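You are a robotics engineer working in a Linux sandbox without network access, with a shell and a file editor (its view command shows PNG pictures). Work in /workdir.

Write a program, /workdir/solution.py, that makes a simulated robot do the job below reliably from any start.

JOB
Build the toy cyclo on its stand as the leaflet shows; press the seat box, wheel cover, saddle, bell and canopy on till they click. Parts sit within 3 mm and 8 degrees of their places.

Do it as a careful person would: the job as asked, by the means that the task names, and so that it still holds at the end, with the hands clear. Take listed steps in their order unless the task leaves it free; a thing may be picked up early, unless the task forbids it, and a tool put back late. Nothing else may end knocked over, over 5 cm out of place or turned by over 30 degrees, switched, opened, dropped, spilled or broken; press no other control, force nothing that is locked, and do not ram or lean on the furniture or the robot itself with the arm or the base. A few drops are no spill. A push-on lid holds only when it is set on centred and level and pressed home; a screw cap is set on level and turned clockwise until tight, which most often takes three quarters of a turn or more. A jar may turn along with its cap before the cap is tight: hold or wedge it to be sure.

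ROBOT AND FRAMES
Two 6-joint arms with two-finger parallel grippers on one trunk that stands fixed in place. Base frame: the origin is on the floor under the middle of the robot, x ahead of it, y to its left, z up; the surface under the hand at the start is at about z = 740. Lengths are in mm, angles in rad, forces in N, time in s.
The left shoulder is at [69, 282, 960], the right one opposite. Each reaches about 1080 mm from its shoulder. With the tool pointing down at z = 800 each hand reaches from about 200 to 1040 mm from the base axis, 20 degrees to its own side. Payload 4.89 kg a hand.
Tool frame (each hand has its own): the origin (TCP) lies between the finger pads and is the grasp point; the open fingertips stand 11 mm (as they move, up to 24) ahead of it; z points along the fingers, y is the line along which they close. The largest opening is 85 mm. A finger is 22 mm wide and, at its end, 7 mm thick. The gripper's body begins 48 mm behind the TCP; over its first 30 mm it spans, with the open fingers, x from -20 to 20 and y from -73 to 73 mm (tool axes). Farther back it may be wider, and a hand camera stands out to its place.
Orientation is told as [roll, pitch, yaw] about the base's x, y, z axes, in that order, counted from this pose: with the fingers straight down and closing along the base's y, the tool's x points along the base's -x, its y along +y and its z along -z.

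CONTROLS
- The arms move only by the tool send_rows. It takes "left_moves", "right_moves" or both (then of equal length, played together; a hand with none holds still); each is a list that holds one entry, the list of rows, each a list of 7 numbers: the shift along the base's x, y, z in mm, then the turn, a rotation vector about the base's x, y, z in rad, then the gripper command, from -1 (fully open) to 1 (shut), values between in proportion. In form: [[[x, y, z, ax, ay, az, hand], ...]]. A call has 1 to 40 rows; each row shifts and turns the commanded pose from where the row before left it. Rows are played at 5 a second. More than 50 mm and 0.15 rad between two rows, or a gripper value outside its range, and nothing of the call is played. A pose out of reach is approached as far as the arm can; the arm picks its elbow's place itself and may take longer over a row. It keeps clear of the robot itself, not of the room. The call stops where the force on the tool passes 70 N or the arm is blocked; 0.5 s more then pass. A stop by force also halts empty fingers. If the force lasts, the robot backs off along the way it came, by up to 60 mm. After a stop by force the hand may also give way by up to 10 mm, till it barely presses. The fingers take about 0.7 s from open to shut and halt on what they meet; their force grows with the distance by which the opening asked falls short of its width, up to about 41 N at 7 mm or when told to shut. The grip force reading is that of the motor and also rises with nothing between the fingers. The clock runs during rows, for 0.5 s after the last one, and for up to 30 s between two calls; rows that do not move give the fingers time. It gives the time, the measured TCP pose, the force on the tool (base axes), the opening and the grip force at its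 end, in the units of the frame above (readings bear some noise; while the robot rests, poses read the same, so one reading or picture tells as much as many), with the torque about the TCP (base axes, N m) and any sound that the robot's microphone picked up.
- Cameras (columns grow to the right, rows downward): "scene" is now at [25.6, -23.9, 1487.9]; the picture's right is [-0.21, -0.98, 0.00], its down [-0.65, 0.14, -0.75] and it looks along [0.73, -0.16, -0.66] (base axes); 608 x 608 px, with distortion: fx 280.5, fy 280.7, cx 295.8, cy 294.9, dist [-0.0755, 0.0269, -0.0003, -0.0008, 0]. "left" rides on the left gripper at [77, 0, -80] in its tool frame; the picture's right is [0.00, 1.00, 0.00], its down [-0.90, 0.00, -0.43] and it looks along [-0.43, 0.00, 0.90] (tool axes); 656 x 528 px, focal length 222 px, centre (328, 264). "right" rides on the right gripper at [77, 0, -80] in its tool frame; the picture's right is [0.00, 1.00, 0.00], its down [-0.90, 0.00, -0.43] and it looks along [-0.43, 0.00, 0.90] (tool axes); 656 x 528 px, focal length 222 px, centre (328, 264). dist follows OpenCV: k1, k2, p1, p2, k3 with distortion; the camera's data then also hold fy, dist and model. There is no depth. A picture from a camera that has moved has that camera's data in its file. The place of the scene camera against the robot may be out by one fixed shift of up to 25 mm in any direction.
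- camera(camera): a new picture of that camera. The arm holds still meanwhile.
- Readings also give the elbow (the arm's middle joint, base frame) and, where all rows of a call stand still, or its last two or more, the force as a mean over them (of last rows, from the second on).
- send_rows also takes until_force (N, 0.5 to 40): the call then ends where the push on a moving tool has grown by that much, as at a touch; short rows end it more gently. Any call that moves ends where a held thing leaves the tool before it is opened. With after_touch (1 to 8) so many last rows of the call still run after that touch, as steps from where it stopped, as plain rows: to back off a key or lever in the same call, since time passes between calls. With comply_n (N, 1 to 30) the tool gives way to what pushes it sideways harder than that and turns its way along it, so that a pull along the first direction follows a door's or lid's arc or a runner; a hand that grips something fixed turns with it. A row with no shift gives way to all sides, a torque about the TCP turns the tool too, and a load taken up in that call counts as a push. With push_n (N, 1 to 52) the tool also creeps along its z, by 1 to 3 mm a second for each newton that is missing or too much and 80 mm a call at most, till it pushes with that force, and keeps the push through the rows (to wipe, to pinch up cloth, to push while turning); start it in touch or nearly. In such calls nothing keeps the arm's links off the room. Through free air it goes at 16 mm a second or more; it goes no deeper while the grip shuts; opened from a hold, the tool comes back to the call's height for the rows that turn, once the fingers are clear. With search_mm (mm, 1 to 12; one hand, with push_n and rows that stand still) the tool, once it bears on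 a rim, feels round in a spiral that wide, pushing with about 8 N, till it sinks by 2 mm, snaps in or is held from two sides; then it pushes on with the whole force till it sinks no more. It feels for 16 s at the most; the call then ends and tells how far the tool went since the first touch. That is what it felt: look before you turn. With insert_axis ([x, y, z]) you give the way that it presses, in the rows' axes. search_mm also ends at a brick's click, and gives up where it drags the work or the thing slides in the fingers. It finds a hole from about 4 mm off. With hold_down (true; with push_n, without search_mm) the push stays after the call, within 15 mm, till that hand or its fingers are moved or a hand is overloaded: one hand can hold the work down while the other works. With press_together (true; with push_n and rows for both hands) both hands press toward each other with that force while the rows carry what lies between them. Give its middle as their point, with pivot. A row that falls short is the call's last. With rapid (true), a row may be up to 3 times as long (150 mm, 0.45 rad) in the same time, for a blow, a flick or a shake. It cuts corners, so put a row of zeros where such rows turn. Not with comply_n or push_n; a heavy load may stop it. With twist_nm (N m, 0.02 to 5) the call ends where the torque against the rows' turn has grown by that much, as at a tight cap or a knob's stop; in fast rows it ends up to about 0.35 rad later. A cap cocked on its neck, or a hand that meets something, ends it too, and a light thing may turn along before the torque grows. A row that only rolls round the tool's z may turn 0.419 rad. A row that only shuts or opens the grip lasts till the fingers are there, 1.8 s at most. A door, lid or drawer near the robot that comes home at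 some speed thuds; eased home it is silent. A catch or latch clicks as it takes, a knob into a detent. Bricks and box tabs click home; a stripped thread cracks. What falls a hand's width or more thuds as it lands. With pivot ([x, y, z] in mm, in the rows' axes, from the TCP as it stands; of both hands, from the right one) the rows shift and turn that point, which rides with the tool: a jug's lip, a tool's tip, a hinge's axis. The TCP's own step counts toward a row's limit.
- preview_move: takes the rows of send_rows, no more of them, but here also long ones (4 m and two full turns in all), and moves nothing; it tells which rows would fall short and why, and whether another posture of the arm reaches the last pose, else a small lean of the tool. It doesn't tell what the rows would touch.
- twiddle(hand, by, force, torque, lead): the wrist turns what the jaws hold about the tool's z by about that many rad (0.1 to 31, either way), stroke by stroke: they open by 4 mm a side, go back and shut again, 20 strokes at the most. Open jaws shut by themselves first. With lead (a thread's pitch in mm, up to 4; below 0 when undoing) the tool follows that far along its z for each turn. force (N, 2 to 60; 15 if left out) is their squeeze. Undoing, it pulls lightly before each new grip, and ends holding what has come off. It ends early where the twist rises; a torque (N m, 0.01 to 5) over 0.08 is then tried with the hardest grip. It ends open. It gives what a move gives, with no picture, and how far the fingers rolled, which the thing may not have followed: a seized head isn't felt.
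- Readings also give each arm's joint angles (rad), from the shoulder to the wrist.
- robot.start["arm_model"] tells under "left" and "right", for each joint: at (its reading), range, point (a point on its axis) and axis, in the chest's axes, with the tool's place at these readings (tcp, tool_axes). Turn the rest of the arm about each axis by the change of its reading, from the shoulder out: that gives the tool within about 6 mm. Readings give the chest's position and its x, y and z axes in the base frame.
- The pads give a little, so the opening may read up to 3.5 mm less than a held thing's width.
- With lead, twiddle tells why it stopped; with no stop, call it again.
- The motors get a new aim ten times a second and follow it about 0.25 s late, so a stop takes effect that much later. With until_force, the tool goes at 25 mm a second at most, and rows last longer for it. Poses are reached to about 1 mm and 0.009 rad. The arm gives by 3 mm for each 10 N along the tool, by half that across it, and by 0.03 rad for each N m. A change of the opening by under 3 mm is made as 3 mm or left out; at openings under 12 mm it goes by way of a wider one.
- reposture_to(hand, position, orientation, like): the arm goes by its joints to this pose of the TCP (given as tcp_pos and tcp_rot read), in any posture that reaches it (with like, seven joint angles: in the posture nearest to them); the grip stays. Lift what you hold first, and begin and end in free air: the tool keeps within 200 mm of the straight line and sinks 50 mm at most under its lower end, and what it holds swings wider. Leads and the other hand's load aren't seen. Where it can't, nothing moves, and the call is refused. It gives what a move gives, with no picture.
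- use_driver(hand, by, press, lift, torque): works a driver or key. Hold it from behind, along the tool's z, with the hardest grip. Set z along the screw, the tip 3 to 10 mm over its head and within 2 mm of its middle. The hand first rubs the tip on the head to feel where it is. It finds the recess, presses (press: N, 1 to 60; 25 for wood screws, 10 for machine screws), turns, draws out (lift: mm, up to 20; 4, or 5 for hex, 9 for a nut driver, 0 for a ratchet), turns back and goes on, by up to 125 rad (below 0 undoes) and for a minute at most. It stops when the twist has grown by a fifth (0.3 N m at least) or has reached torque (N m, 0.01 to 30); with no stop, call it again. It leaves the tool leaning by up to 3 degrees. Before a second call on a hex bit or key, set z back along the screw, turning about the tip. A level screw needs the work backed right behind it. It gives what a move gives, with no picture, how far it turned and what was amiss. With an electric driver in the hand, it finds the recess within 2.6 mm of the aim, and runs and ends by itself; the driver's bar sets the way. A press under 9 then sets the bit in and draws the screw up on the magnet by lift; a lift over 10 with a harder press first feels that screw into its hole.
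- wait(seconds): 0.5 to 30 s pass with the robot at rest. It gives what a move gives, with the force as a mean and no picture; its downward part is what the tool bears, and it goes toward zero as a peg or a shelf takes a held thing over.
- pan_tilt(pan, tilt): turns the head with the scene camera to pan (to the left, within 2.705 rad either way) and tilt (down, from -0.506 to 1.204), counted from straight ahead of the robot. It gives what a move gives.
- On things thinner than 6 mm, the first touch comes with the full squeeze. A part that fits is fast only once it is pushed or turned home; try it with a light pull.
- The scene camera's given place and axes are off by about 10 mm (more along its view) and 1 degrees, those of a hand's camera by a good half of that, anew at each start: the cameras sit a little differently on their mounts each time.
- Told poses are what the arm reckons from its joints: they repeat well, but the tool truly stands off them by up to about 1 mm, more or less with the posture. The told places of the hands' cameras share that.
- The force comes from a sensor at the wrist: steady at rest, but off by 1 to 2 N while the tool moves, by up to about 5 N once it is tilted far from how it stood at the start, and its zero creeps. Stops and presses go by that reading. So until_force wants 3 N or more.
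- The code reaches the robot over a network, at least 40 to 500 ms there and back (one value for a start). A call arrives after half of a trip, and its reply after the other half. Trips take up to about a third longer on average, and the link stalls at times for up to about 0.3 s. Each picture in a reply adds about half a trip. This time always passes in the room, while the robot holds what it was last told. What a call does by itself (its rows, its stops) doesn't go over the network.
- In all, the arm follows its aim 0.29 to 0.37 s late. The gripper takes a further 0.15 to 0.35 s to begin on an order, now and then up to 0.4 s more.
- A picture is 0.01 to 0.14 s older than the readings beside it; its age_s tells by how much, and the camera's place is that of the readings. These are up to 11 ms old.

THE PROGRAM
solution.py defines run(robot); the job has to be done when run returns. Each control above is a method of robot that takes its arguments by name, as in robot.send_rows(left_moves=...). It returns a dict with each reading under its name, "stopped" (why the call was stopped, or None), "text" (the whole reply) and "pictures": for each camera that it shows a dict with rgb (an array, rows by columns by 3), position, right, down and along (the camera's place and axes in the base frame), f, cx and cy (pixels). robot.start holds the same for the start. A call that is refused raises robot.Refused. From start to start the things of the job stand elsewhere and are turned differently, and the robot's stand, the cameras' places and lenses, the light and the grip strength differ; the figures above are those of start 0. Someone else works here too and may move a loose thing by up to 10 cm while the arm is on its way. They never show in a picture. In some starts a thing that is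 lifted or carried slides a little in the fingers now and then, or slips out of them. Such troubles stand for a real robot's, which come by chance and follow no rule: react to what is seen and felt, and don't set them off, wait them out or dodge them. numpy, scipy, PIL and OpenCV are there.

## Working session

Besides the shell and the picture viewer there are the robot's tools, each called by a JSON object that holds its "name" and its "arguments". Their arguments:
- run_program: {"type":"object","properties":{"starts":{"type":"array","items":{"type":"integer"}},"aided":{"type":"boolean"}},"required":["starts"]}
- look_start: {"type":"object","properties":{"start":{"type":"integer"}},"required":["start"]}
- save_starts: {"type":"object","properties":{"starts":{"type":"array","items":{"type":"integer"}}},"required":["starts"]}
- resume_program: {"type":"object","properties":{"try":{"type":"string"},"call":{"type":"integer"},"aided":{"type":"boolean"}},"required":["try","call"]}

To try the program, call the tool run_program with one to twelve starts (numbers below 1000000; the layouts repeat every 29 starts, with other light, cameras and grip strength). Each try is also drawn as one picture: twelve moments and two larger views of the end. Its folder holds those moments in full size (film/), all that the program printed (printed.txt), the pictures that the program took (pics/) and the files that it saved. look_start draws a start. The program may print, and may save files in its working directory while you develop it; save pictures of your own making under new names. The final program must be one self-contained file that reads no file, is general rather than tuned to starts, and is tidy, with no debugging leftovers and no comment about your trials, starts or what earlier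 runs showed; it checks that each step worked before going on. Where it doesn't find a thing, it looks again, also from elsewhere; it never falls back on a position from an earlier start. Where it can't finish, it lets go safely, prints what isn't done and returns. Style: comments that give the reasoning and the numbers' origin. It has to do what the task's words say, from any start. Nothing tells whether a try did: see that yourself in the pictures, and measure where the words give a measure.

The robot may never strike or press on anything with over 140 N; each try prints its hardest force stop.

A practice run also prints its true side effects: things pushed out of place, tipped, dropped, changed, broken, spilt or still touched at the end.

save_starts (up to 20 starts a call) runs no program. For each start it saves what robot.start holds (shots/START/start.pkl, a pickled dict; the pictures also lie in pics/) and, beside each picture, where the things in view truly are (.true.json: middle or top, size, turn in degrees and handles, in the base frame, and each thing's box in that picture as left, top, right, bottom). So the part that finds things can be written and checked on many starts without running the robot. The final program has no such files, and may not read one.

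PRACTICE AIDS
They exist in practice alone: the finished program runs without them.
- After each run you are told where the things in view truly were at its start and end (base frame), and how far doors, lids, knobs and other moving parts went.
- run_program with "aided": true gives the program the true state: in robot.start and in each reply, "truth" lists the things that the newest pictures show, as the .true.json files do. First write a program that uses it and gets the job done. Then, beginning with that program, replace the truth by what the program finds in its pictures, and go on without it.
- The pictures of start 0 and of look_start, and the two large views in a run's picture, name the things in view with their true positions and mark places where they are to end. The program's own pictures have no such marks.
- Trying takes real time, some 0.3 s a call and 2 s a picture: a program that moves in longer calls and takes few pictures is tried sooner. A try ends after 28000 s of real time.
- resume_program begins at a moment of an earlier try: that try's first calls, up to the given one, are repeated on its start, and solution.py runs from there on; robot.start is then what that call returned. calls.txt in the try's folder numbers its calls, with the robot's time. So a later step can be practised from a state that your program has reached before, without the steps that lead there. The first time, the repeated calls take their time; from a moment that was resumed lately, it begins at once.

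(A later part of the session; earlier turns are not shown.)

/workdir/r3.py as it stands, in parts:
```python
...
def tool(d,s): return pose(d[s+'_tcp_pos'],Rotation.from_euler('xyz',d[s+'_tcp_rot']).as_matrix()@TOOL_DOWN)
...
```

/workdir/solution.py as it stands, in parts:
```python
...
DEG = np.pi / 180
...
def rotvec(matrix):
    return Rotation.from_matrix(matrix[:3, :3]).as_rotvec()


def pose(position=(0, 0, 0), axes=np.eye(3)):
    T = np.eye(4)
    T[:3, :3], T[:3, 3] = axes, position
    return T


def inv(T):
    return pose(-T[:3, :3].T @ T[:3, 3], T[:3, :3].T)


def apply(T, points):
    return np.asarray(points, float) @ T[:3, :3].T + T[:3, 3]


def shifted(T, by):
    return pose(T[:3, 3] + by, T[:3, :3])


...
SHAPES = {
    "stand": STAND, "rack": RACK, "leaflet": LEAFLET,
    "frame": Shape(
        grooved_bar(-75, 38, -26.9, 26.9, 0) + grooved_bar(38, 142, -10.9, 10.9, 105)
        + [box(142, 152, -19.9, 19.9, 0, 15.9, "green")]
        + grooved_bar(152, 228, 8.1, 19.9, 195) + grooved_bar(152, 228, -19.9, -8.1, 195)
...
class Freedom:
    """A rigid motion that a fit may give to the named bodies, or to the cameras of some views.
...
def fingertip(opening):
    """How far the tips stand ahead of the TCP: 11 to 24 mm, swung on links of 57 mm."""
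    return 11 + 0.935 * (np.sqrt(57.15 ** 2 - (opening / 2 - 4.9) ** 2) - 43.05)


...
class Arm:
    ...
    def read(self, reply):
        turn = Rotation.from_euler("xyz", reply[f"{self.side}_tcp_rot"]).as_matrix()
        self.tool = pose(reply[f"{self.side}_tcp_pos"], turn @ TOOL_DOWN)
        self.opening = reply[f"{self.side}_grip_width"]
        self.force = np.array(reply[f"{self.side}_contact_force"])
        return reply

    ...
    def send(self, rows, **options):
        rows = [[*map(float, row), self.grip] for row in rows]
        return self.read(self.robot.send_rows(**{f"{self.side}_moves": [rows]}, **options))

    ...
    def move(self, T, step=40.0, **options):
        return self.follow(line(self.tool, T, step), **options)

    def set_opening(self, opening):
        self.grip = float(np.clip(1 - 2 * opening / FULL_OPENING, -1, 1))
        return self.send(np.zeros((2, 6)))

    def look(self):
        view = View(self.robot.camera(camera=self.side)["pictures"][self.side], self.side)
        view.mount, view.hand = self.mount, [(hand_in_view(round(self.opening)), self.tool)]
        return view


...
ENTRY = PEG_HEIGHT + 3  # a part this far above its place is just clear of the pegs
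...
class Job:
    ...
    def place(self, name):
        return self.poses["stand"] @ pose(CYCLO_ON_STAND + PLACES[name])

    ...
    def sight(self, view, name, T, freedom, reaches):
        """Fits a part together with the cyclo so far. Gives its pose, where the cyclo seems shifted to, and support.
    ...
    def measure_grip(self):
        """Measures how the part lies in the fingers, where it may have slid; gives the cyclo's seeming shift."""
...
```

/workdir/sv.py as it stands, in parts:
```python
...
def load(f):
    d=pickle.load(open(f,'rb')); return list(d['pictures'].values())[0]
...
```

```bash
cd /workdir; cat dev.py lk.py t8.py t9.py; ls runs; ls runs/009_start32 | head -50; cat runs/009_start32/printed.txt | head -150
```

```text
import pickle,glob,json,sys,os,time
for _f in sorted(glob.glob('/workdir/src/[a-y]_*.py')): exec(compile(open(_f).read(),_f,'exec'))
np.set_printoptions(precision=2,suppress=True,linewidth=170)
def loadview(f):
    d=pickle.load(open(f,'rb')); side,p=list(d['pictures'].items())[0]
    v=View(p,side); v.d=d; v.name=os.path.basename(f)[:-4]; return v
def tile(ims,cols):
    h=max(i.shape[0] for i in ims); w=max(i.shape[1] for i in ims)
    ims=[np.pad(i,((0,h-i.shape[0]),(0,w-i.shape[1]),(0,0))) for i in ims]
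    while len(ims)%cols: ims.append(np.zeros_like(ims[0]))
    return np.vstack([np.hstack(ims[i:i+cols]) for i in range(0,len(ims),cols)])
def yawpose(x,y,z,deg): return pose((x,y,z),rot(Z*deg*DEG))
def survey(s):
    out,te,ts=pickle.load(open(f'/workdir/runs/008_start{s}/survey.pkl','rb'))
    views=[]
    for side,p,tool,op in out:
        v=View(p,side); v.hand=[(hand_in_view(round(op)),tool)]; views.append(v)
    return views,te
def truth_poses(te):
    P={}
    for n,t in te.items():
        n={'cyclo frame':'frame'}.get(n,n); c=np.array(t['centre']); R=rot(Z*t['yaw']*DEG)
        if n=='leaflet':
            R=rot(Z*(t['yaw']-90)*DEG); P[n]=pose(np.r_[c[:2],740]+R@(96.5,0,0),R); continue
        if n=='saddle' and t['tilt']>45: continue
        if n in('single wheel','pedal crank','front wheel pair'): P[n]=pose(c,R@rot(-15*DEG*Y)); continue
        m=SHAPES[n].middle
        P[n]=pose(np.r_[c[:2],740]-R@(m[0],m[1],0),R)
    if 'single wheel' in P: P['rack']=yawpose(*P['single wheel'][:2,3],740,-90)
    return P
def overlay(v,poses,S=1,crop=None,names=None):
    im=cv2.resize(v.rgb[:,:,::-1].clip(0,255).astype('u1'),None,fx=S,fy=S,interpolation=cv2.INTER_CUBIC)
    for n,T in poses.items():
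        if names and n not in names: continue
        pts,ac,due,cr=outline(v,SHAPES[n],T,[(SHAPES[m],U) for m,U in poses.items() if m!=n])
        for p,c in zip((v.project(apply(T,pts))+0.5)*S,cr):
            x,y=int(p[0]),int(p[1]); im[y:y+1+(S>2),x:x+1+(S>2)]=(255,255,0) if c else (255,0,255)
    if crop is not None: im=im[int(crop[1]*S):int(crop[3]*S),int(crop[0]*S):int(crop[2]*S)]
    return im
def show(T): return f"{np.round(T[:3,3],1)} {np.round(Rotation.from_matrix(T[:3,:3]).as_euler('xyz',degrees=True),1)}"
STARTS=[29,32,34,36,37,40,42,45,51,52]
# lk.py run n1 n2 ... : overlay of the model on saved looks
from dev import *
def look(run,n):
    d=pickle.load(open(f'{run}/look{n:03d}.pkl','rb')); L=sorted(glob.glob(f'{run}/look*.pkl')); F=[f for f in sorted(glob.glob(f'{run}/pics/*.png')) if '/000_' not in f and 'scene' not in f]; f=F[len(F)-len(L)+L.index(f'{run}/look{n:03d}.pkl')]
    v=View(dict(d['pic'],rgb=cv2.imread(f)[:,:,::-1]),d['side']); v.mount=d['mount']; v.hand=[(hand_in_view(round(d['opening'])),d['tool'])]
    P=dict(d['poses'])
    if d['held']: P[d['held'][0]]=d['tool']@d['held'][1]
    return v,P,d
if __name__=='__main__':
    run=glob.glob(f'/workdir/runs/{sys.argv[1]}*')[0]; ims=[]; S=float(os.environ.get('S',1.5)); crop=eval(os.environ.get('C','(110,60,546,400)'))
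    for n in map(int,sys.argv[2:]):
        v,P,d=look(run,n); im=overlay(v,P if not os.environ.get('RAW') else {},S,crop).copy(); cv2.putText(im,str(n),(5,20),0,0.7,(0,255,0),2); ims.append(im)
    cv2.imwrite('v/a.png',tile(ims,int(os.environ.get('N',3))))
# offline planning on survey data
from dev import *
class R: pass
res=pickle.load(open('fit8.pkl','rb'))
for s in map(int,sys.argv[1:]):
    r=R(); r.start=pickle.load(open('shots/3/start.pkl','rb')); j=Job(r)
    if not os.path.exists(f'poses{s}.pkl'):
        views,te=survey(s)
        for v,m in zip(views,res[s][1]): v.mount=m
        C=[Canvas(v) for v in views]
        for n in ("stand",)+SEARCH_ORDER: assert j.recognise(C,n),n
        pickle.dump(j.poses,open(f'poses{s}.pkl','wb'))
    j.poses=pickle.load(open(f'poses{s}.pkl','rb'))
    j.table = ConvexHull(j.room().points[:, :2]).equations
    print(s)
    for n in PLACES:
        for _ in range(3):
            t=time.time(); h=j.plan(n); tl = lambda s: round(np.degrees(np.arccos(-(s.part @ h.grasp.tool)[2, 2])))
            print(f"  {n}: {h.arm.side} final={h.final} w={h.grasp.width} open {h.start.opening:.0f}/{h.end.opening:.0f} tilt {tl(h.start)}/{tl(h.end)} cost {h.start.cost:.1f}/{h.end.cost:.1f} cam {(h.grasp.tool[:3,0]).round(1)} at {h.start.part[:2,3].round()} ({time.time()-t:.1f}s)")
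            j.poses[n]=h.end.part
            if h.final: break
        j.built.append(n)
from dev import *
class R: pass
def why(room,a,n,g,P):
    T=P@g.tool; s=room.stop(a,n,g,P)
    return (int(a.joints(T) is not None),int(a.joints(shifted(T,70*way_out(T))) is not None),np.round(room.clearance(hand_solids(round(g.width)),T),1).tolist(),round(float(clearance(hand_solids(round(g.width)),T,apply(P,SHAPES[n].points))),1),int(room.has_room_for(a,T)),s and (s.opening,round(float(s.cost),1)))
for st in (36,51):
    r=R(); r.start=pickle.load(open('shots/3/start.pkl','rb')); j=Job(r); j.poses=pickle.load(open(f'poses{st}.pkl','rb'))
    j.table = ConvexHull(j.room().points[:, :2]).equations
    if st==51:
        n='single wheel'; j.poses['frame']=j.place('frame'); room=j.room(n); print(j.place(n)[:3,3])
        for g in grasps(n):
            T=j.place(n)@g.tool
            if tilt_cost(T)<9 and g.cost==0 and T[1,2]<0 and g.tool[1,1]>0: print(T[:3,2],why(room,j.arms[0],n,g,j.place(n)))
    for n in list(PLACES)[:7]: j.poses[n]=j.place(n); j.built.append(n)
    n='saddle'; room=j.room(n); print(j.free_spots(n,room), show(j.poses['stand']), show(j.poses[n]), room.wall)
    c=0
    for g in grasps(n):
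        T=j.poses[n]@g.tool
        if tilt_cost(T)<9 and g.width>40 and -0.75<g.tool[2,2]<-0.65 and g.tool[0,1]>0:
            print(g.cost,g.tool[:3,2],g.tool[:3,0],why(room,j.arms[1],n,g,j.poses[n]))
002_start1
004_start2
005_start2
006_start2
007_start2
008_start29
008_start32
008_start34
008_start36
008_start37
008_start40
008_start42
008_start45
008_start51
008_start52
009_start32
calls.txt
film
film.png
look004.pkl
look006.pkl
look008.pkl
look010.pkl
look012.pkl
look014.pkl
look016.pkl
look018.pkl
look021.pkl
look023.pkl
look026.pkl
look028.pkl
look032.pkl
look039.pkl
look042.pkl
look047.pkl
look051.pkl
look058.pkl
look061.pkl
look063.pkl
look065.pkl
look070.pkl
look073.pkl
look079.pkl
look082.pkl
look087.pkl
look091.pkl
look098.pkl
look101.pkl
look103.pkl
look108.pkl
look113.pkl
look119.pkl
look122.pkl
look130.pkl
look133.pkl
look140.pkl
look143.pkl
look151.pkl
look154.pkl
look161.pkl
look164.pkl
look166.pkl
look168.pkl
look173.pkl
look177.pkl
look179.pkl
   find stand (1) area 0.78 edges 0.19/2078 [622.5 123.7 739.9] [ -0.  -0. -90.]
   mounts ['[-2.4 -3.1 -9.4] [-0.3 -0.5  0.6]', '[  2.8   0.3 -12.1] [-0.6  0.3  0.1]'] {'stand': 0.86}
   mounts ['[-2.6 -2.5 -9.1] [-0.3 -0.4  0.6]', '[  1.4   2.5 -10.6] [-0.3  0.4  0.1]'] {'stand': 0.84, 'rack': 0.77, 'single': 0.68, 'pedal ': 0.79, 'front ': 0.78, 'frame': 0.74, 'wheel ': 0.77, 'seat p': 0.95, 'canopy': 0.88, 'handle': 0.78, 'backre': 0.8, 'seat b': 0.72, 'saddle': 0.64, 'footre': 0.82, 'bell': 0.87}
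[28] frame: left final=True w=21.8 open 42/42 tilt 0/0 cost 0.7/0.7 cam [-1.  0.  0.] at [479. 253.] (2.2s)
   [39] grip change [-0.25  0.08 -0.71] [0.24 0.03 0.18] shift [-0.25 -0.18  0.12] sup 0.89/376
   [42] grip change [ 0.16 -0.06  0.47] [ 0.11 -0.    0.  ] shift [-0.17 -0.02  0.18] sup 0.88/381
   down None [ 0.12 -0.63 -0.16] [-1.1  0.2  4.9] 
   sits [ 0.62  0.08 -0.55] [ 0.2 -0.1 -0.2] 0.88 584.0
[47] single wheel: left final=True w=9.3 open 29/29 tilt 16/0 cost 1.0/1.1 cam [-1.  0.  0.] at [660. 376.] (3.6s)
   [58] grip change [-0.77  0.62  5.73] [ 0.43 -0.66  0.64] shift [-0.96 -0.37  0.02] sup 0.71/55
   [61] grip change [-0.49 -0.39 -0.74] [-0.72  0.19 -0.41] shift [-0.47  0.04 -0.18] sup 0.46/64
   [63] grip change [-0.23 -0.01  0.21] [-0.63  0.09 -0.01] shift [-0.53 -0.06 -0.06] sup 0.45/55
   [65] grip change [ 0.06  0.3  -0.32] [0.06 0.11 0.37] shift [-0.75  0.   -0.02] sup 0.42/50
   down None [ 0.43  0.06 -1.1 ] [-0.4 -0.7  3.5] 
   sits [ 0.26 -0.68 -0.78] [-0.8 -0.  -1.9] 0.3 86.0
[70] pedal crank: left final=True w=36 open 56/56 tilt 15/0 cost 1.1/0.8 cam [ 1. -0.  0.] at [575. 376.] (3.4s)
   [79] grip change [-0.08  0.42 -0.18] [-0.05  0.49 -0.07] shift [-0.33 -0.22  0.19] sup 0.55/121
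   [82] grip change [ 0.41 -0.13  0.08] [ 0.1  -0.72 -0.15] shift [-0.27 -0.55 -0.15] sup 0.57/100
   down None [-0.14  0.5   0.31] [-1.1  0.   3.8] 
   sits [-0.49  0.07 -0.23] [ 1.2 -1.1  0.3] 0.63 121.0
[87] front wheel pair: left final=True w=9.3 open 29/29 tilt 8/8 cost 0.6/0.7 cam [ 1.   0.  -0.1] at [765. 374.] (1.7s)
   [98] grip change [ 1.08  0.03 -0.41] [-0.29  0.1  -0.21] shift [ 0.05  0.07 -0.27] sup 0.72/336
   [101] grip change [-0.19  0.02  0.28] [-0.44  0.45 -0.16] shift [-0.   -0.09 -0.06] sup 0.71/334
   [103] grip change [-0.22 -0.34  0.  ] [-0.11  0.65 -0.01] shift [-0.12  0.09 -0.1 ] sup 0.73/326
   down None [ 0.15 -0.71 -0.16] [-0.6 -2.6  2.1] 
   sits [ 0.02 -0.75 -1.24] [-1.   0.2  0.3] 0.72 259.0
[108] seat box: right final=True w=53.6 open 74/59 tilt 0/0 cost 0.5/1.7 cam [-1.  0.  0.] at [ 737. -226.] (4.5s)
   [119] grip change [0.66 0.34 5.86] [ 0.14 -0.85 -0.24] shift [ 0.72 -0.17  0.45] sup 0.67/128
   [122] grip change [-0.09  0.21  0.19] [-0.04 -0.14  0.02] shift [ 0.71 -0.38  0.44] sup 0.66/121
   down None [0.7  0.24 0.44] [-0.8 -0.6  5.7] 
   push 15 None [ 0.75  0.03 -0.47] [-3.9 -2.5 15.7] [] []
   push 30 None [ 0.58  1.48 -6.46] [-6.3 -1.7 25.9] [] []
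   push 45 None [  0.79   1.66 -16.05] [-8.8 -5.8 42.1] [] []
   sits [ 0.43  0.54 -0.62] [-0.3 -0.5  0.3] 0.74 136.0
[130] wheel cover: right final=True w=46.8 open 67/67 tilt 0/0 cost 0.6/0.5 cam [ 1. -0.  0.] at [779.  40.] (0.3s)
   [140] grip change [-0.6   0.5   3.51] [ 0.18 -0.67  0.1 ] shift [ 0.89 -0.05  0.66] sup 0.81/136
   [143] grip change [ 0.06  0.24 -0.38] [ 0.01 -0.01 -0.13] shift [0.37 0.01 0.19] sup 0.86/137
   down None [0.82 0.36 1.13] [-0.2 -0.1  6.9] 
   push 15 None [ 1.3  -0.96 -2.67] [-0.1 -3.3 12. ] [] []
   push 30 None [  1.28  -1.62 -12.37] [-3.5 -5.6 23.8] [] []
   push 45 None [  1.86   0.36 -30.97] [-6.  -0.7 38.1] [] []
   sits [ 0.53  2.26 -2.28] [0.3 2.8 1.8] 0.84 161.0
[151] footrest: right final=True w=53.6 open 68/74 tilt 0/0 cost 0.7/1.2 cam [-1.  0.  0.] at [ 894. -228.] (1.2s)
   [161] grip change [-0.75  0.18 -0.76] [-0.02  1.18  0.16] shift [-0.09 -0.28  0.4 ] sup 0.81/79
   [164] grip change [ 0.   -0.09  0.32] [0.1  0.11 0.16] shift [ 0.42 -0.43  0.43] sup 0.90/80
   [166] grip change [0.03 0.04 0.16] [ 0.07 -0.08  0.09] shift [ 0.39 -0.34  0.56] sup 0.89/80
   [168] grip change [ 0.58 -0.5  -5.38] [ 0.35  0.1  -0.52] shift [ 0.24 -0.46  0.51] sup 0.88/77
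   down stopped in row 4 (right hand): the force on the tool changed by as much as was asked; the commanded pose now lies on the row's line, as far along as the tool got [ 2.22 -2.33 10.24] [ 0.8 -0.8  3.4] 
   sits [-2.25  2.17 -1.  ] [ 1.3  1.7 -6.4] 0.33 91.0
[173] saddle: right final=True w=43.2 open 63/63 tilt 46/45 cost 2.9/2.9 cam [ 0.   0.7 -0.7] at [ 582. -241.] (1.1s)
The saddle isn't where it was.
   find saddle (6) area 0.87 edges 0.47/277 [ 594.3 -263.4  753.3] [ 90.6  -8.1 -32.4]
[183] saddle: right final=True w=43.2 open 63/63 tilt 46/45 cost 3.0/2.9 cam [ 0.   0.7 -0.7] at [ 594. -263.] (0.4s)
   [193] grip change [-0.53  0.95  3.41] [ 0.35  5.02 -0.43] shift [-0.62  0.78  0.37] sup 0.58/174
   [196] grip change [-1.02 -0.16  1.11] [-0.01 -1.66 -0.1 ] shift [-0.15 -0.12 -0.84] sup 0.59/152
   [198] grip change [ 0.72 -0.14 -0.31] [ 0.12  1.31 -0.09] shift [ 0.21  0.25 -0.79] sup 0.68/156
   [200] grip change [ 0.21 -0.1   0.05] [-0.   -0.12 -0.02] shift [-0.91 -0.08 -1.18] sup 0.60/165
   down None [ 0.74 -0.27 -1.89] [ 1.6 -0.7  0.9] 
   push 15 None [-10.06  -0.6   -8.  ] [ 6.1 -1.2 12.7] [] []
   push 30 None [-23.38  -2.5  -14.69] [ 2.7 -6.5 22.6] [] []
   STOP 205 stopped in row 5 (right hand): the held thing left the tool; the commanded pose is now the measured one
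   push 45 stopped in row 5 (right hand): the held thing left the tool; the commanded pose is now the measured one [-34.34  -1.41 -29.82] [ 1.5 -1.8  0.4] [] []
   sits [-1.32 -1.57 -0.38] [-0.1  0.8 -0.2] 0.04 130.0
[208] seat pad: right final=True w=49.6 open 70/64 tilt 0/0 cost 0.5/1.0 cam [-0.  1.  0.] at [ 912. -357.] (2.0s)
   [217] grip change [ 0.98 -0.74  5.41] [-0.05 -1.09 -0.07] shift [0.12 3.11 1.35] sup 0.96/46
   [220] grip change [-0.06  0.06 -0.02] [ 0.05 -0.48  0.11] shift [0.34 1.   0.68] sup 0.97/45
   [222] grip change [-0.25  0.11  0.55] [ 0.01 -0.01  0.01] shift [0.55 0.57 0.45] sup 0.95/43
   down stopped in row 9 (right hand): the force on the tool changed by as much as was asked; the commanded pose now lies on the row's line, as far along as the tool got [ 0.07 -0.24  5.35] [0.9 0.4 1. ] 
   sits [ 0.13 -4.17 -0.59] [ 3.5 -0.7 -1.2] 0.74 80.0
[227] handlebar: right final=True w=19.8 open 40/40 tilt 0/0 cost 0.5/1.2 cam [ 0. -1.  0.] at [ 667. -397.] (2.6s)
   [238] grip change [0.03 0.35 0.41] [-0.    0.18 -0.01] shift [-0.15  2.36  2.53] sup 0.70/133
   [241] grip change [ 0.32 -0.07 -0.56] [-0.08  0.05 -0.02] shift [0.22 1.55 2.15] sup 0.72/133
   [243] grip change [-0.07  0.02  0.31] [-0.01 -0.07 -0.01] shift [0.04 1.62 2.21] sup 0.75/131
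   down None [-0.34 -0.95 -1.53] [0.9 0.2 0.7] 
   sits [ 3.04  0.42 -2.41] [ 0.7  1.5 -1.3] 0.12 119.0
[248] bell: right final=True w=17.9 open 38/38 tilt 0/0 cost 0.5/1.1 cam [ 0.9 -0.5  0. ] at [ 827. -288.] (6.9s)
   [257] grip change [ 0.52 -0.06 -0.97] [0.01 0.32 0.02] shift [0.27 1.02 2.17] sup 0.72/31
   [260] grip change [0.16 0.11 0.13] [ 0.03 -0.11  0.01] shift [0.19 1.1  2.05] sup 0.66/32
   [262] grip change [ 0.53  0.09 -0.52] [0.03 0.13 0.02] shift [0.16 1.05 2.16] sup 0.68/33
   down None [-0.4   0.31 -2.67] [0.6 0.  0.1] 
   push 15 None [ -0.2    0.51 -38.57] [ 0.7 -0.2  0.1] [] []
   push 30 None [  0.57   0.59 -65.17] [-4.5 -5.  21.9] [] []
   push 45 None [  1.64   0.85 -65.47] [-9.4 -8.2 45.7] [] []
   sits [ 0.45  2.07 -0.17] [ 0.4  0.  -0. ] 0.04 77.0
[270] backrest: right final=True w=53.8 open 74/74 tilt 0/0 cost 0.5/0.6 cam [-1.  0.  0.] at [ 706. -311.] (0.1s)
   [281] grip change [ 0.16  0.3  -0.11] [0.03 0.63 0.09] shift [ 0.88  0.65 -0.47] sup 0.60/127
   [284] grip change [-0.12  0.04 -0.01] [ 0.06 -0.21  0.01] shift [ 0.57  0.37 -0.3 ] sup 0.53/127
   [286] grip change [0.17 0.23 0.38] [0.   0.   0.05] shift [ 0.8   0.29 -0.63] sup 0.51/126
   [288] grip change [-0.14 -0.27 -0.54] [-0.04  0.02  0.01] shift [ 0.67  0.66 -0.44] sup 0.55/124
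   down stopped in row 11 (right hand): the force on the tool changed by as much as was asked; the commanded pose now lies on the row's line, as far along as the tool got [0.07 0.51 2.98] [1.3 0.1 1.1] 
   sits [-0.28  0.62  0.03] [-0.8 -0.2 -0.2] 0.02 70.0
[293] canopy: right final=True w=53.8 open 74/74 tilt 0/0 cost 0.5/1.0 cam [-1.  0.  0.] at [462. -45.] (0.7s)
Traceback (most recent call last):
  File "solution.py", line 1530, in run
    try: _run(_spy)
         ~~~~^^^^^^
  File "solution.py", line 1476, in run
    Job(robot).build()
    ~~~~~~~~~~~~~~~~^^
  File "solution.py", line 1467, in build
    if self.pick_up(name, hop):
       ~~~~~~~~~~~~^^^^^^^^^^^
  File "solution.py", line 1391, in pick_up
    raise Trouble(f"the fingers closed to {width:.0f} mm instead of {hop.grasp.width:.0f} on the {name}")
<run_path>.Trouble: the fingers closed to 0 mm instead of 54 on the canopy
calls 301 sim 624s real 487s
```

```bash
cd /workdir && sed -n 95,175p runs/009_start32/calls.txt | cut -c1-260
```

```text
95 215.4 s send_rows
96 216.6 s send_rows
97 223.9 s send_rows
98 224.2 s camera
99 225.5 s send_rows
100 227.6 s send_rows
101 227.8 s camera
102 230.1 s send_rows
103 230.3 s camera
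104 231.7 s send_rows
105 234.6 s send_rows
106 236.2 s send_rows
107 238.1 s send_rows
108 238.2 s camera
109 248.2 s send_rows
110 249.8 s send_rows
111 255.3 s send_rows
112 256.5 s send_rows
113 256.7 s camera
114 258.0 s send_rows
115 260.8 s send_rows
116 263.0 s send_rows
117 264.2 s send_rows
118 271.9 s send_rows
119 272.1 s camera
120 273.5 s send_rows
121 274.7 s send_rows
122 274.9 s camera
123 276.4 s send_rows
124 279.3 s send_rows
125 281.3 s send_rows
126 283.3 s send_rows
127 285.3 s send_rows
128 288.7 s send_rows
129 291.1 s send_rows
130 291.3 s camera
131 296.8 s send_rows
132 298.4 s send_rows
133 298.6 s camera
134 299.8 s send_rows
135 302.7 s send_rows
136 303.7 s send_rows
137 306.1 s send_rows
138 307.3 s send_rows
139 311.2 s send_rows
140 311.5 s camera
141 313.1 s send_rows
142 315.1 s send_rows
143 315.3 s camera
144 316.8 s send_rows
145 319.9 s send_rows
146 321.9 s send_rows
147 323.9 s send_rows
148 325.9 s send_rows
149 328.9 s send_rows
150 330.7 s send_rows
151 330.9 s camera
152 337.9 s send_rows
153 339.2 s send_rows
154 339.4 s camera
155 340.6 s send_rows
156 343.6 s send_rows
157 344.7 s send_rows
158 346.9 s send_rows
159 348.3 s send_rows
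160 352.7 s send_rows
161 352.9 s camera
162 354.4 s send_rows
163 356.3 s send_rows
164 356.5 s camera
165 357.9 s send_rows
166 358.1 s camera
167 359.7 s send_rows
168 359.9 s camera
169 361.4 s send_rows
170 362.9 s send_rows
171 364.5 s send_rows
172 366.4 s send_rows
173 366.6 s camera
174 369.7 s send_rows
175 374.2 s send_rows
```

View /workdir/runs/009_start32/film.png

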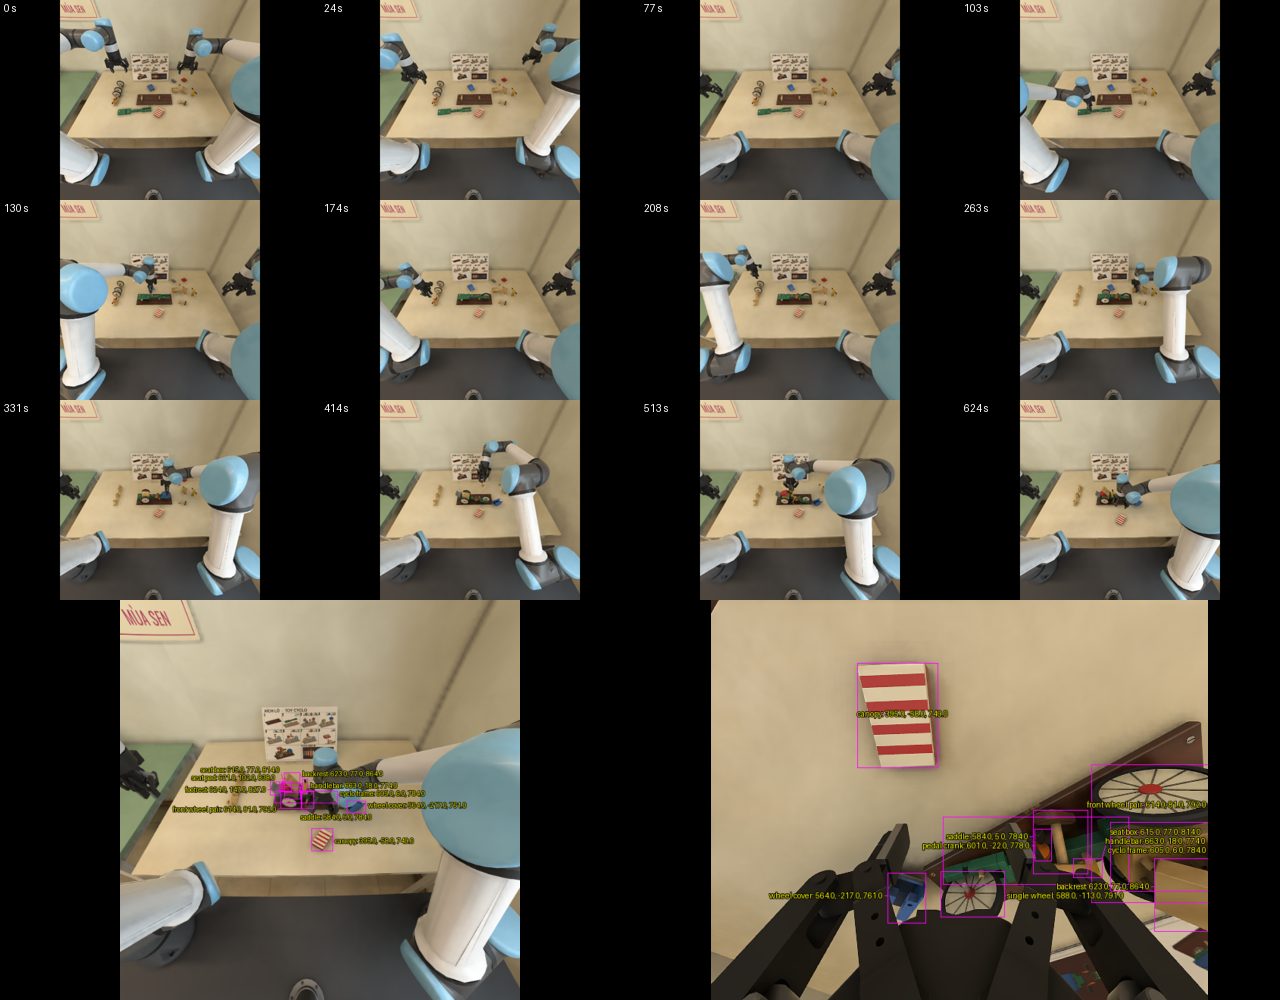

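```bash
cd /workdir && ls v pics runs/007_start2 runs/007_start2/pics runs/006_start2/pics | head -120; python3 - <<'E'
import pickle
d=pickle.load(open('shots/3/start.pkl','rb'))
print(d.keys()); print(d['text'][:3000])
E
```

```text
pics:

runs/006_start2/pics:
000_left.json
000_left.png
000_right.json
000_right.png
000_scene.json
000_scene.png
005_right.json
005_right.png
010_right.json
010_right.png
015_right.json
015_right.png
020_right.json
020_right.png
026_right.json
026_right.png
031_right.json
031_right.png
036_right.json
036_right.png
041_right.json
041_right.png
047_right.json
047_right.png
053_right.json
053_right.png
058_right.json
058_right.png
063_right.json
063_right.png
068_right.json
068_right.png
074_right.json
074_right.png
079_right.json
079_right.png
084_right.json
084_right.png
089_right.json
089_right.png
094_right.json
094_right.png
099_right.json
099_right.png
104_right.json
104_right.png
109_right.json
109_right.png
113_right.json
113_right.png
118_right.json
118_right.png
122_right.json
122_right.png
127_right.json
127_right.png
132_right.json
132_right.png
136_right.json
136_right.png
141_right.json
141_right.png
146_right.json
146_right.png
150_right.json
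150_right.png
155_right.json
155_right.png
159_right.json
159_right.png
164_right.json
164_right.png
168_right.json
168_right.png
173_right.json
173_right.png
178_right.json
178_right.png
182_right.json
182_right.png
186_right.json
186_right.png
191_right.json
191_right.png
195_right.json
195_right.png
200_right.json
200_right.png
204_right.json
204_right.png
208_right.json
208_right.png
213_right.json
213_right.png
217_right.json
217_right.png
222_right.json
222_right.png
226_right.json
226_right.png
230_right.json
230_right.png
235_right.json
235_right.png
239_right.json
239_right.png
244_right.json
244_right.png
248_right.json
248_right.png
252_right.json
252_right.png
257_right.json
257_right.png
261_right.json
261_right.png
267_left.json
dict_keys(['stopped', 'text', 'time_s', 'left_tcp_pos', 'left_tcp_rot', 'left_contact_force', 'left_ft_torque', 'left_grip_width', 'left_finger_force', 'left_joint angles', 'left_elbow', 'right_tcp_pos', 'right_tcp_rot', 'right_contact_force', 'right_ft_torque', 'right_grip_width', 'right_finger_force', 'right_joint angles', 'right_elbow', 'chest position', 'chest axes', 'head pan, tilt', 'pictures', 'arm_model'])
time_s: 0.0
left_tcp_pos: [674.1, 266.3, 1035.0]
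left_tcp_rot: [0.0, 0.0, 0.0]
left_contact_force: [0.0, 0.0, 0.0]
left_ft_torque: [0.0, 0.0, 0.0]
left_grip_width: 85.0
left_finger_force: 0.0
left_joint angles: [0.031, 0.326, 0.0, 1.464, 1.791, 1.571, 0.033]
left_elbow: [196.1, 408.9, 1363.1]
right_tcp_pos: [584.7, -268.4, 1078.2]
right_tcp_rot: [0.0, 0.0, 0.0]
right_contact_force: [0.0, 0.0, 0.0]
right_ft_torque: [0.0, 0.0, 0.0]
right_grip_width: 85.0
right_finger_force: 0.1
right_joint angles: [0.033, 0.099, 0.0, 1.632, 1.731, 1.571, 0.033]
right_elbow: [101.9, -412.1, 1383.0]
chest position: [0.1, 0.1, 960.1]
chest axes: [[1.0, 0.0, 0.0], [0.0, 1.0, 0.0], [0.0, 0.0, 1.0]]
head pan, tilt: [0.026, 0.836]
```

```bash
cd /workdir && ls v; ls runs/004_start2 runs/004_start2/pics runs/005_start2/pics runs/002_start1/pics| tr '\n' ' '; cat lv.py | head -40
```

```text
a.png
b.png
l1.png
l2.png
l3.png
m0.png
m1.png
m2.png
s1.png
s2.png
s3.png
s4.png
runs/002_start1/pics: 000_left.json 000_left.png 000_right.json 000_right.png 000_scene.json 000_scene.png  runs/004_start2: a0.pkl a1.pkl a2.pkl calls.txt film film.png pics printed.txt solution.py  runs/004_start2/pics: 000_left.json 000_left.png 000_right.json 000_right.png 000_scene.json 000_scene.png 003_right.json 003_right.png 006_right.json 006_right.png 008_right.json 008_right.png  runs/005_start2/pics: 000_left.json 000_left.png 000_right.json 000_right.png 000_scene.json 000_scene.png 005_right.json 005_right.png 008_right.json 008_right.png 010_right.json 010_right.png 012_right.json 012_right.png 015_right.json 015_right.png 017_right.json 017_right.png 019_right.json 019_right.png 022_right.json 022_right.png 024_right.json 024_right.png 026_right.json 026_right.png 029_right.json 029_right.png 031_right.json 031_right.png import pickle,numpy as np,cv2
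TL=np.array([1002,193.5,1002]);TR=np.array([960.3,-223.9,1000]);BL=np.array([850.5,207,743.3])
u=TR-TL; v=BL-TL
def rect(k,a0,a1,b0,b1,S=7):
    c=pickle.load(open(f'runs/005_start2/b{k}.pkl','rb'))['pictures']['right']
    A,B=np.meshgrid(np.linspace(a0,a1,int((a1-a0)*420*S)),np.linspace(b0,b1,int((b1-b0)*300*S)))
    X=TL+A[...,None]*u+B[...,None]*v-c['position']
    z=X@c['along']; mx=c['cx']+c['f']*(X@c['right'])/z; my=c['cy']+c['f']*(X@c['down'])/z
    im=cv2.remap(c['rgb'][:,:,::-1],mx.astype('f4'),my.astype('f4'),cv2.INTER_CUBIC)
    return np.clip(im.astype('f4')*1.5,0,255).astype('u1')
cs=[0.14,0.38,0.62,0.86]
r1=[rect(3-i,cs[i]-0.125,cs[i]+0.125,0.08,0.38) for i in range(4)]
r2=[rect(4+i,cs[i]-0.125,cs[i]+0.125,0.36,0.66) for i in range(4)]
def hs(l): w=min(i.shape[1] for i in l); return np.hstack([i[:,:w] for i in l])
def vs(l): w=min(i.shape[1] for i in l); return np.vstack([i[:,:w] for i in l])
cv2.imwrite('v/l1.png',vs([hs(r1[:2]),hs(r1[2:])]))
cv2.imwrite('v/l2.png',vs([hs(r2[:2]),hs(r2[2:])]))
cv2.imwrite('v/l3.png',vs([rect(10,0.02,0.5,0.64,0.98,6),rect(9,0.5,0.98,0.64,0.98,6)]))
```

View /workdir/v/l1.png

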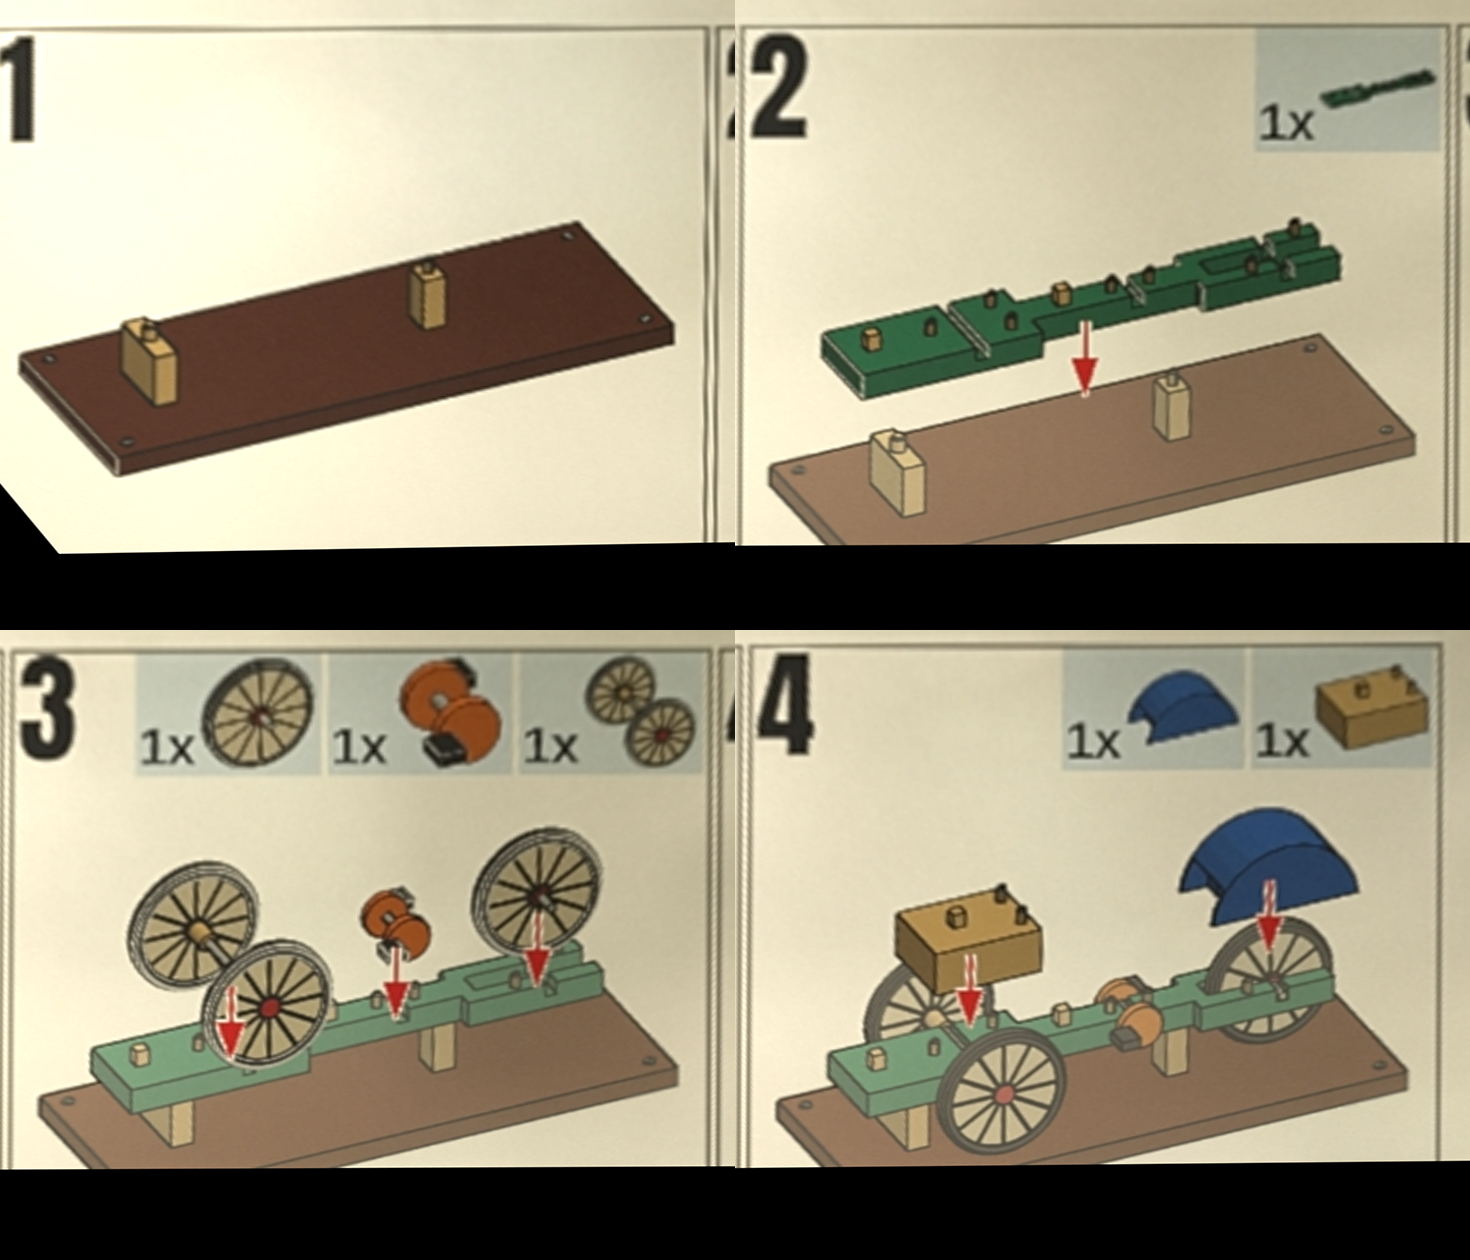

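View /workdir/v/l2.png

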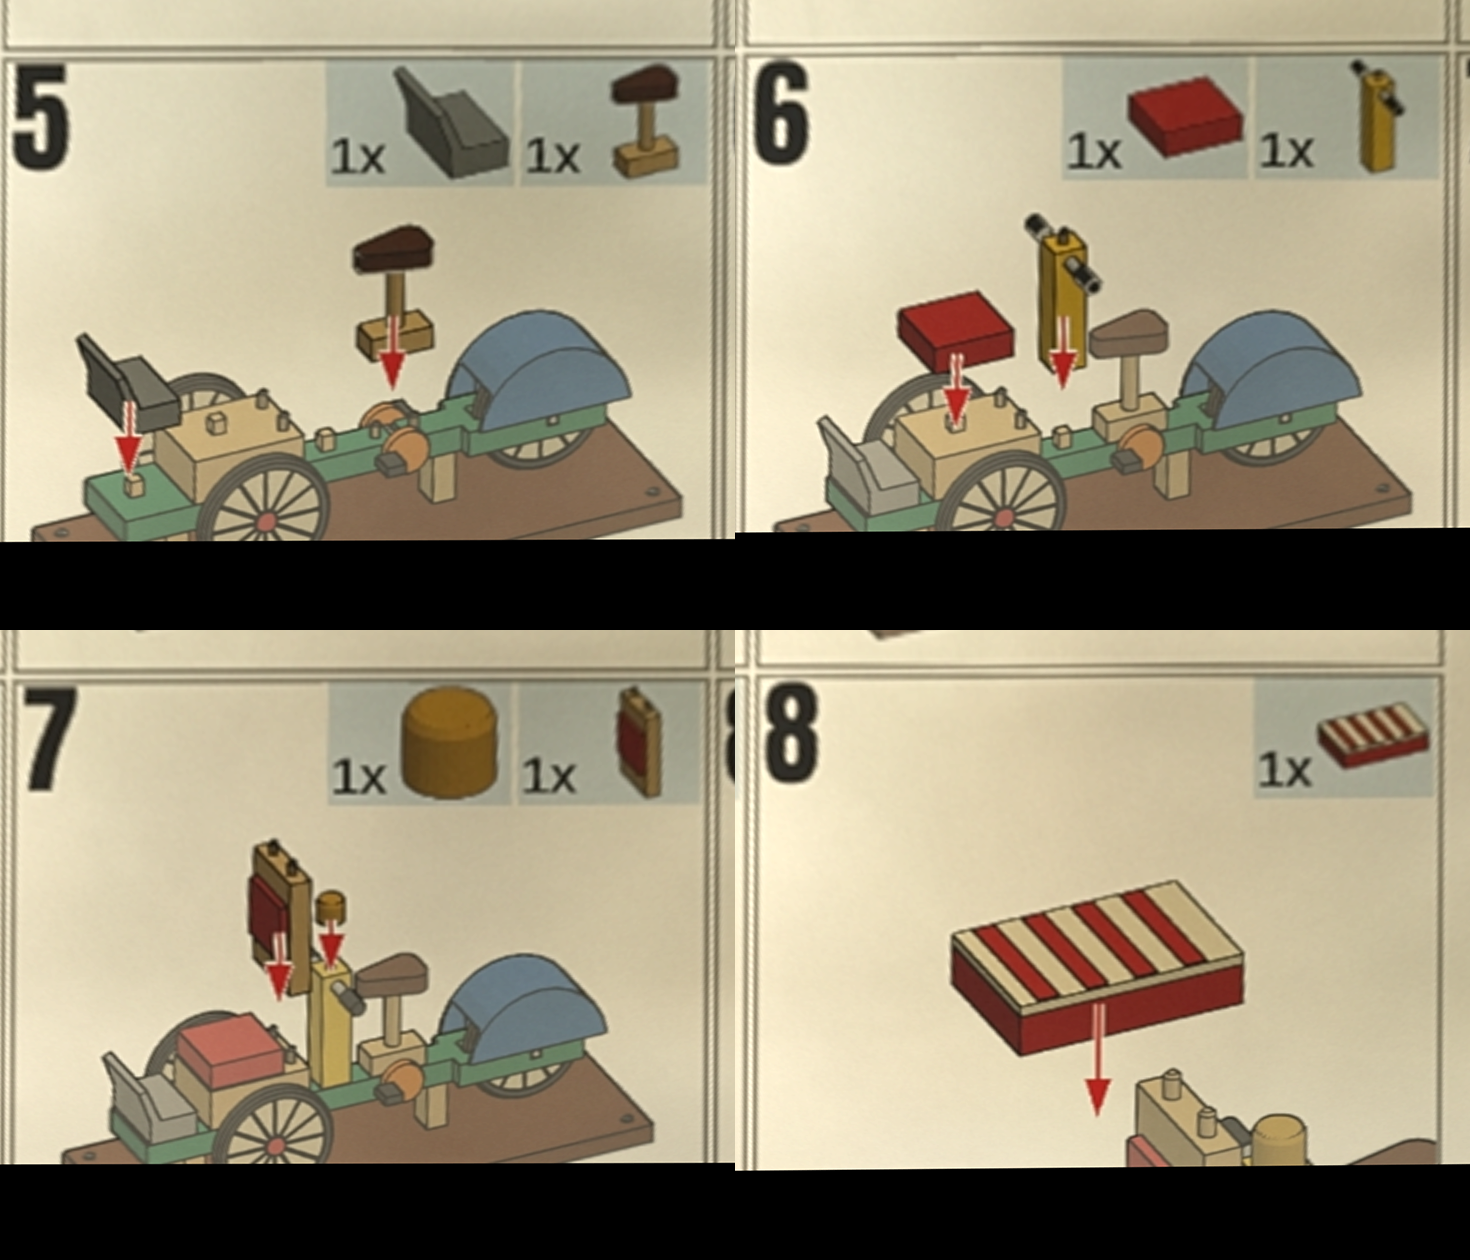

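View /workdir/v/l3.png

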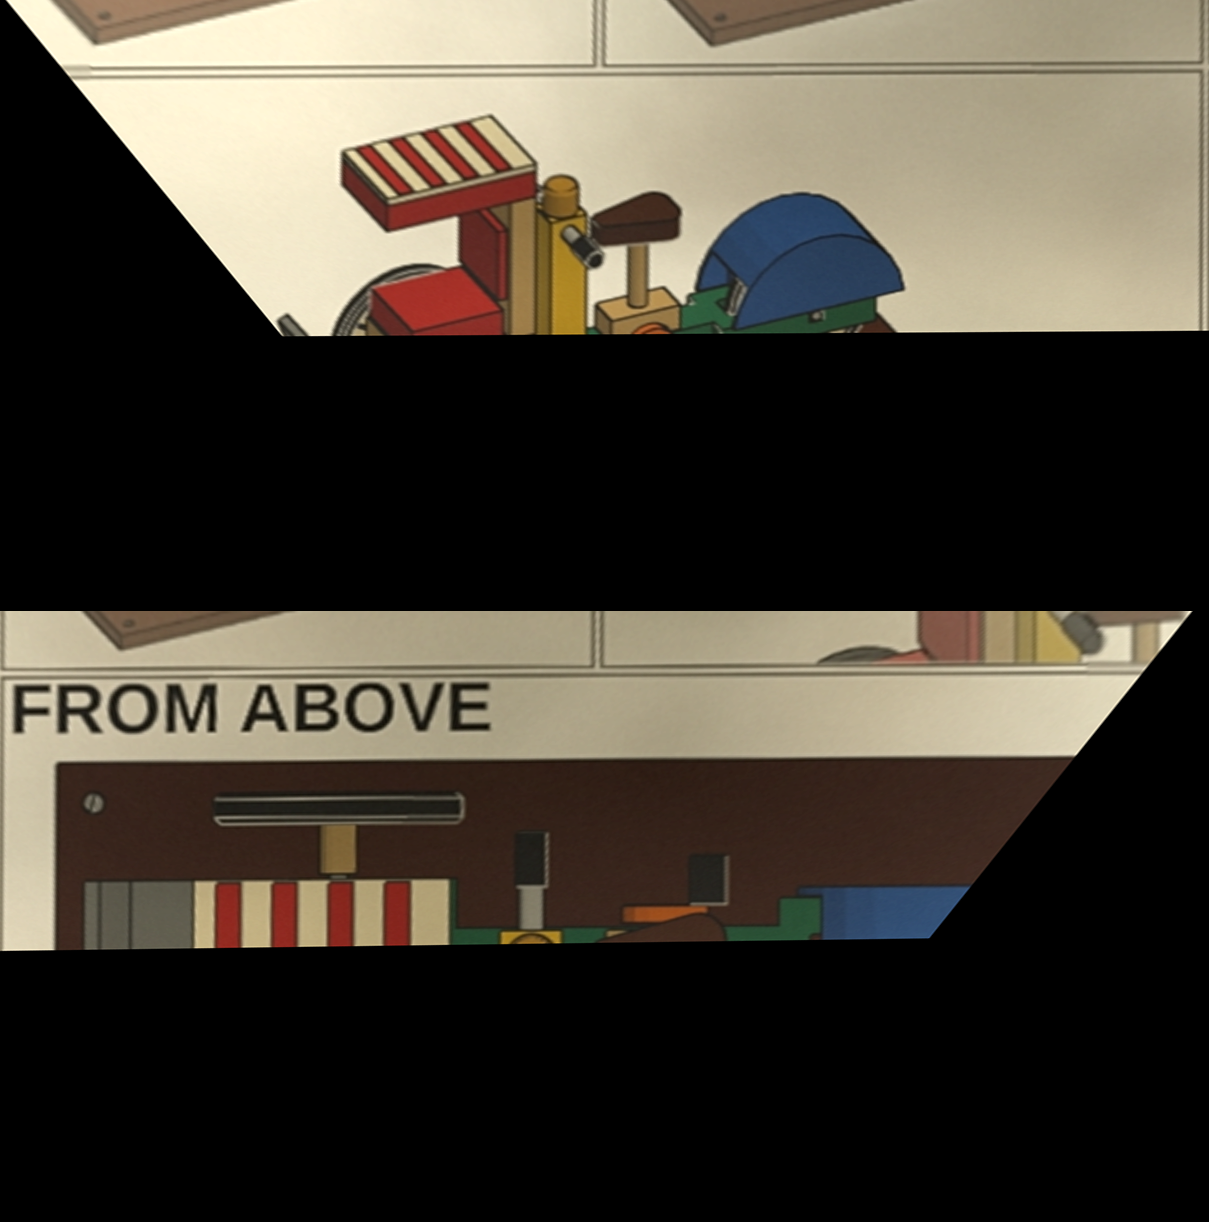

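```bash
cd /workdir && cat > ex.py <<'E'
# ex.py <experiment file> <state pkl...>: builds solution.py = src a..z + embedded state + experiment
import sys,glob,pickle,base64
src=''.join(open(f).read() for f in sorted(glob.glob('src/[a-z]_*.py')))
st=[pickle.load(open(f,'rb')) for f in sys.argv[2:]]
am=pickle.load(open('shots/3/start.pkl','rb'))['arm_model']
src+=f"\nimport base64\nSTATE,AM=pickle.loads(base64.b64decode({base64.b64encode(pickle.dumps((st,am)))!r}))\n"+open(sys.argv[1]).read()
open('solution.py','w').write(src)
E
cat > e1.py <<'E'
def _run(robot):
    print(list(robot.start.keys()))
    if 'arm_model' not in robot.start: robot.start['arm_model']=AM
    j=Job(robot); L,R=j.arms
    L.mount=STATE[0]['mount']; R.mount=STATE[1]['mount']; j.poses=STATE[1]['poses']; j.built=STATE[1]['built']
    name='seat box'; j.held=(name,R,STATE[1]['held'][1]); R.grip=1.0
    goal=j.place(name)
    seen=j.measure_grip()@goal; grip=j.held[2]
    def extra(reply):
        return [l for l in reply['text'].split('\n') if not l.startswith(('left_','right_','chest','head','time'))], [k for k in reply if not k.startswith(('left_','right_','chest','head','time'))]
    R.move(shifted(seen,ENTRY*Z)@inv(grip))
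    for h in (8,5,3,2,1,0,-1,-2):
        reply=R.move(shifted(seen,h*Z)@inv(grip),step=1.5,until_force=8)
        print(h,(R.tool@grip-seen)[:3,3],R.force,extra(reply))
    R.set_opening(59); R.move(shifted(R.tool,70*Z),step=15); j.held=None; j.poses[name]=goal
    def sits():
        resting = Freedom([name], 2, 0.04, pose(apply(goal, SHAPES[name].middle)))
        T, shift, support = j.sight(R.look(), name, goal, resting, (6, 4, 2))
        off = inv(shift @ goal) @ T
        print("   sits", off[:3, 3].round(2), (rotvec(off) / DEG).round(1), round(support.share, 2), support.borders)
    sits()
    R.set_opening(0); print(R.opening)
    tip=lambda p: pose(apply(seen,p)+fingertip(0)*Z,R.tool[:3,:3])
    p=np.array((9.5,0,28.))
    R.move(tip(p+10*Z)); 
    reply=R.move(tip(p-3*Z),step=1.5,until_force=4); print((R.tool-tip(p))[:3,3],R.force,extra(reply))
    for f in (5,10,15,20,25,30,35,40,45,50):
        reply=R.send(np.zeros((4,6)),push_n=f); print(f,(R.tool-tip(p))[:3,3],R.force,extra(reply))
    print(reply['text'])
    R.move(shifted(R.tool,40*Z)); R.set_opening(70); sits()
E
python3 ex.py e1.py runs/009_start32/look108.pkl runs/009_start32/look122.pkl
```

```text
(no output)
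```

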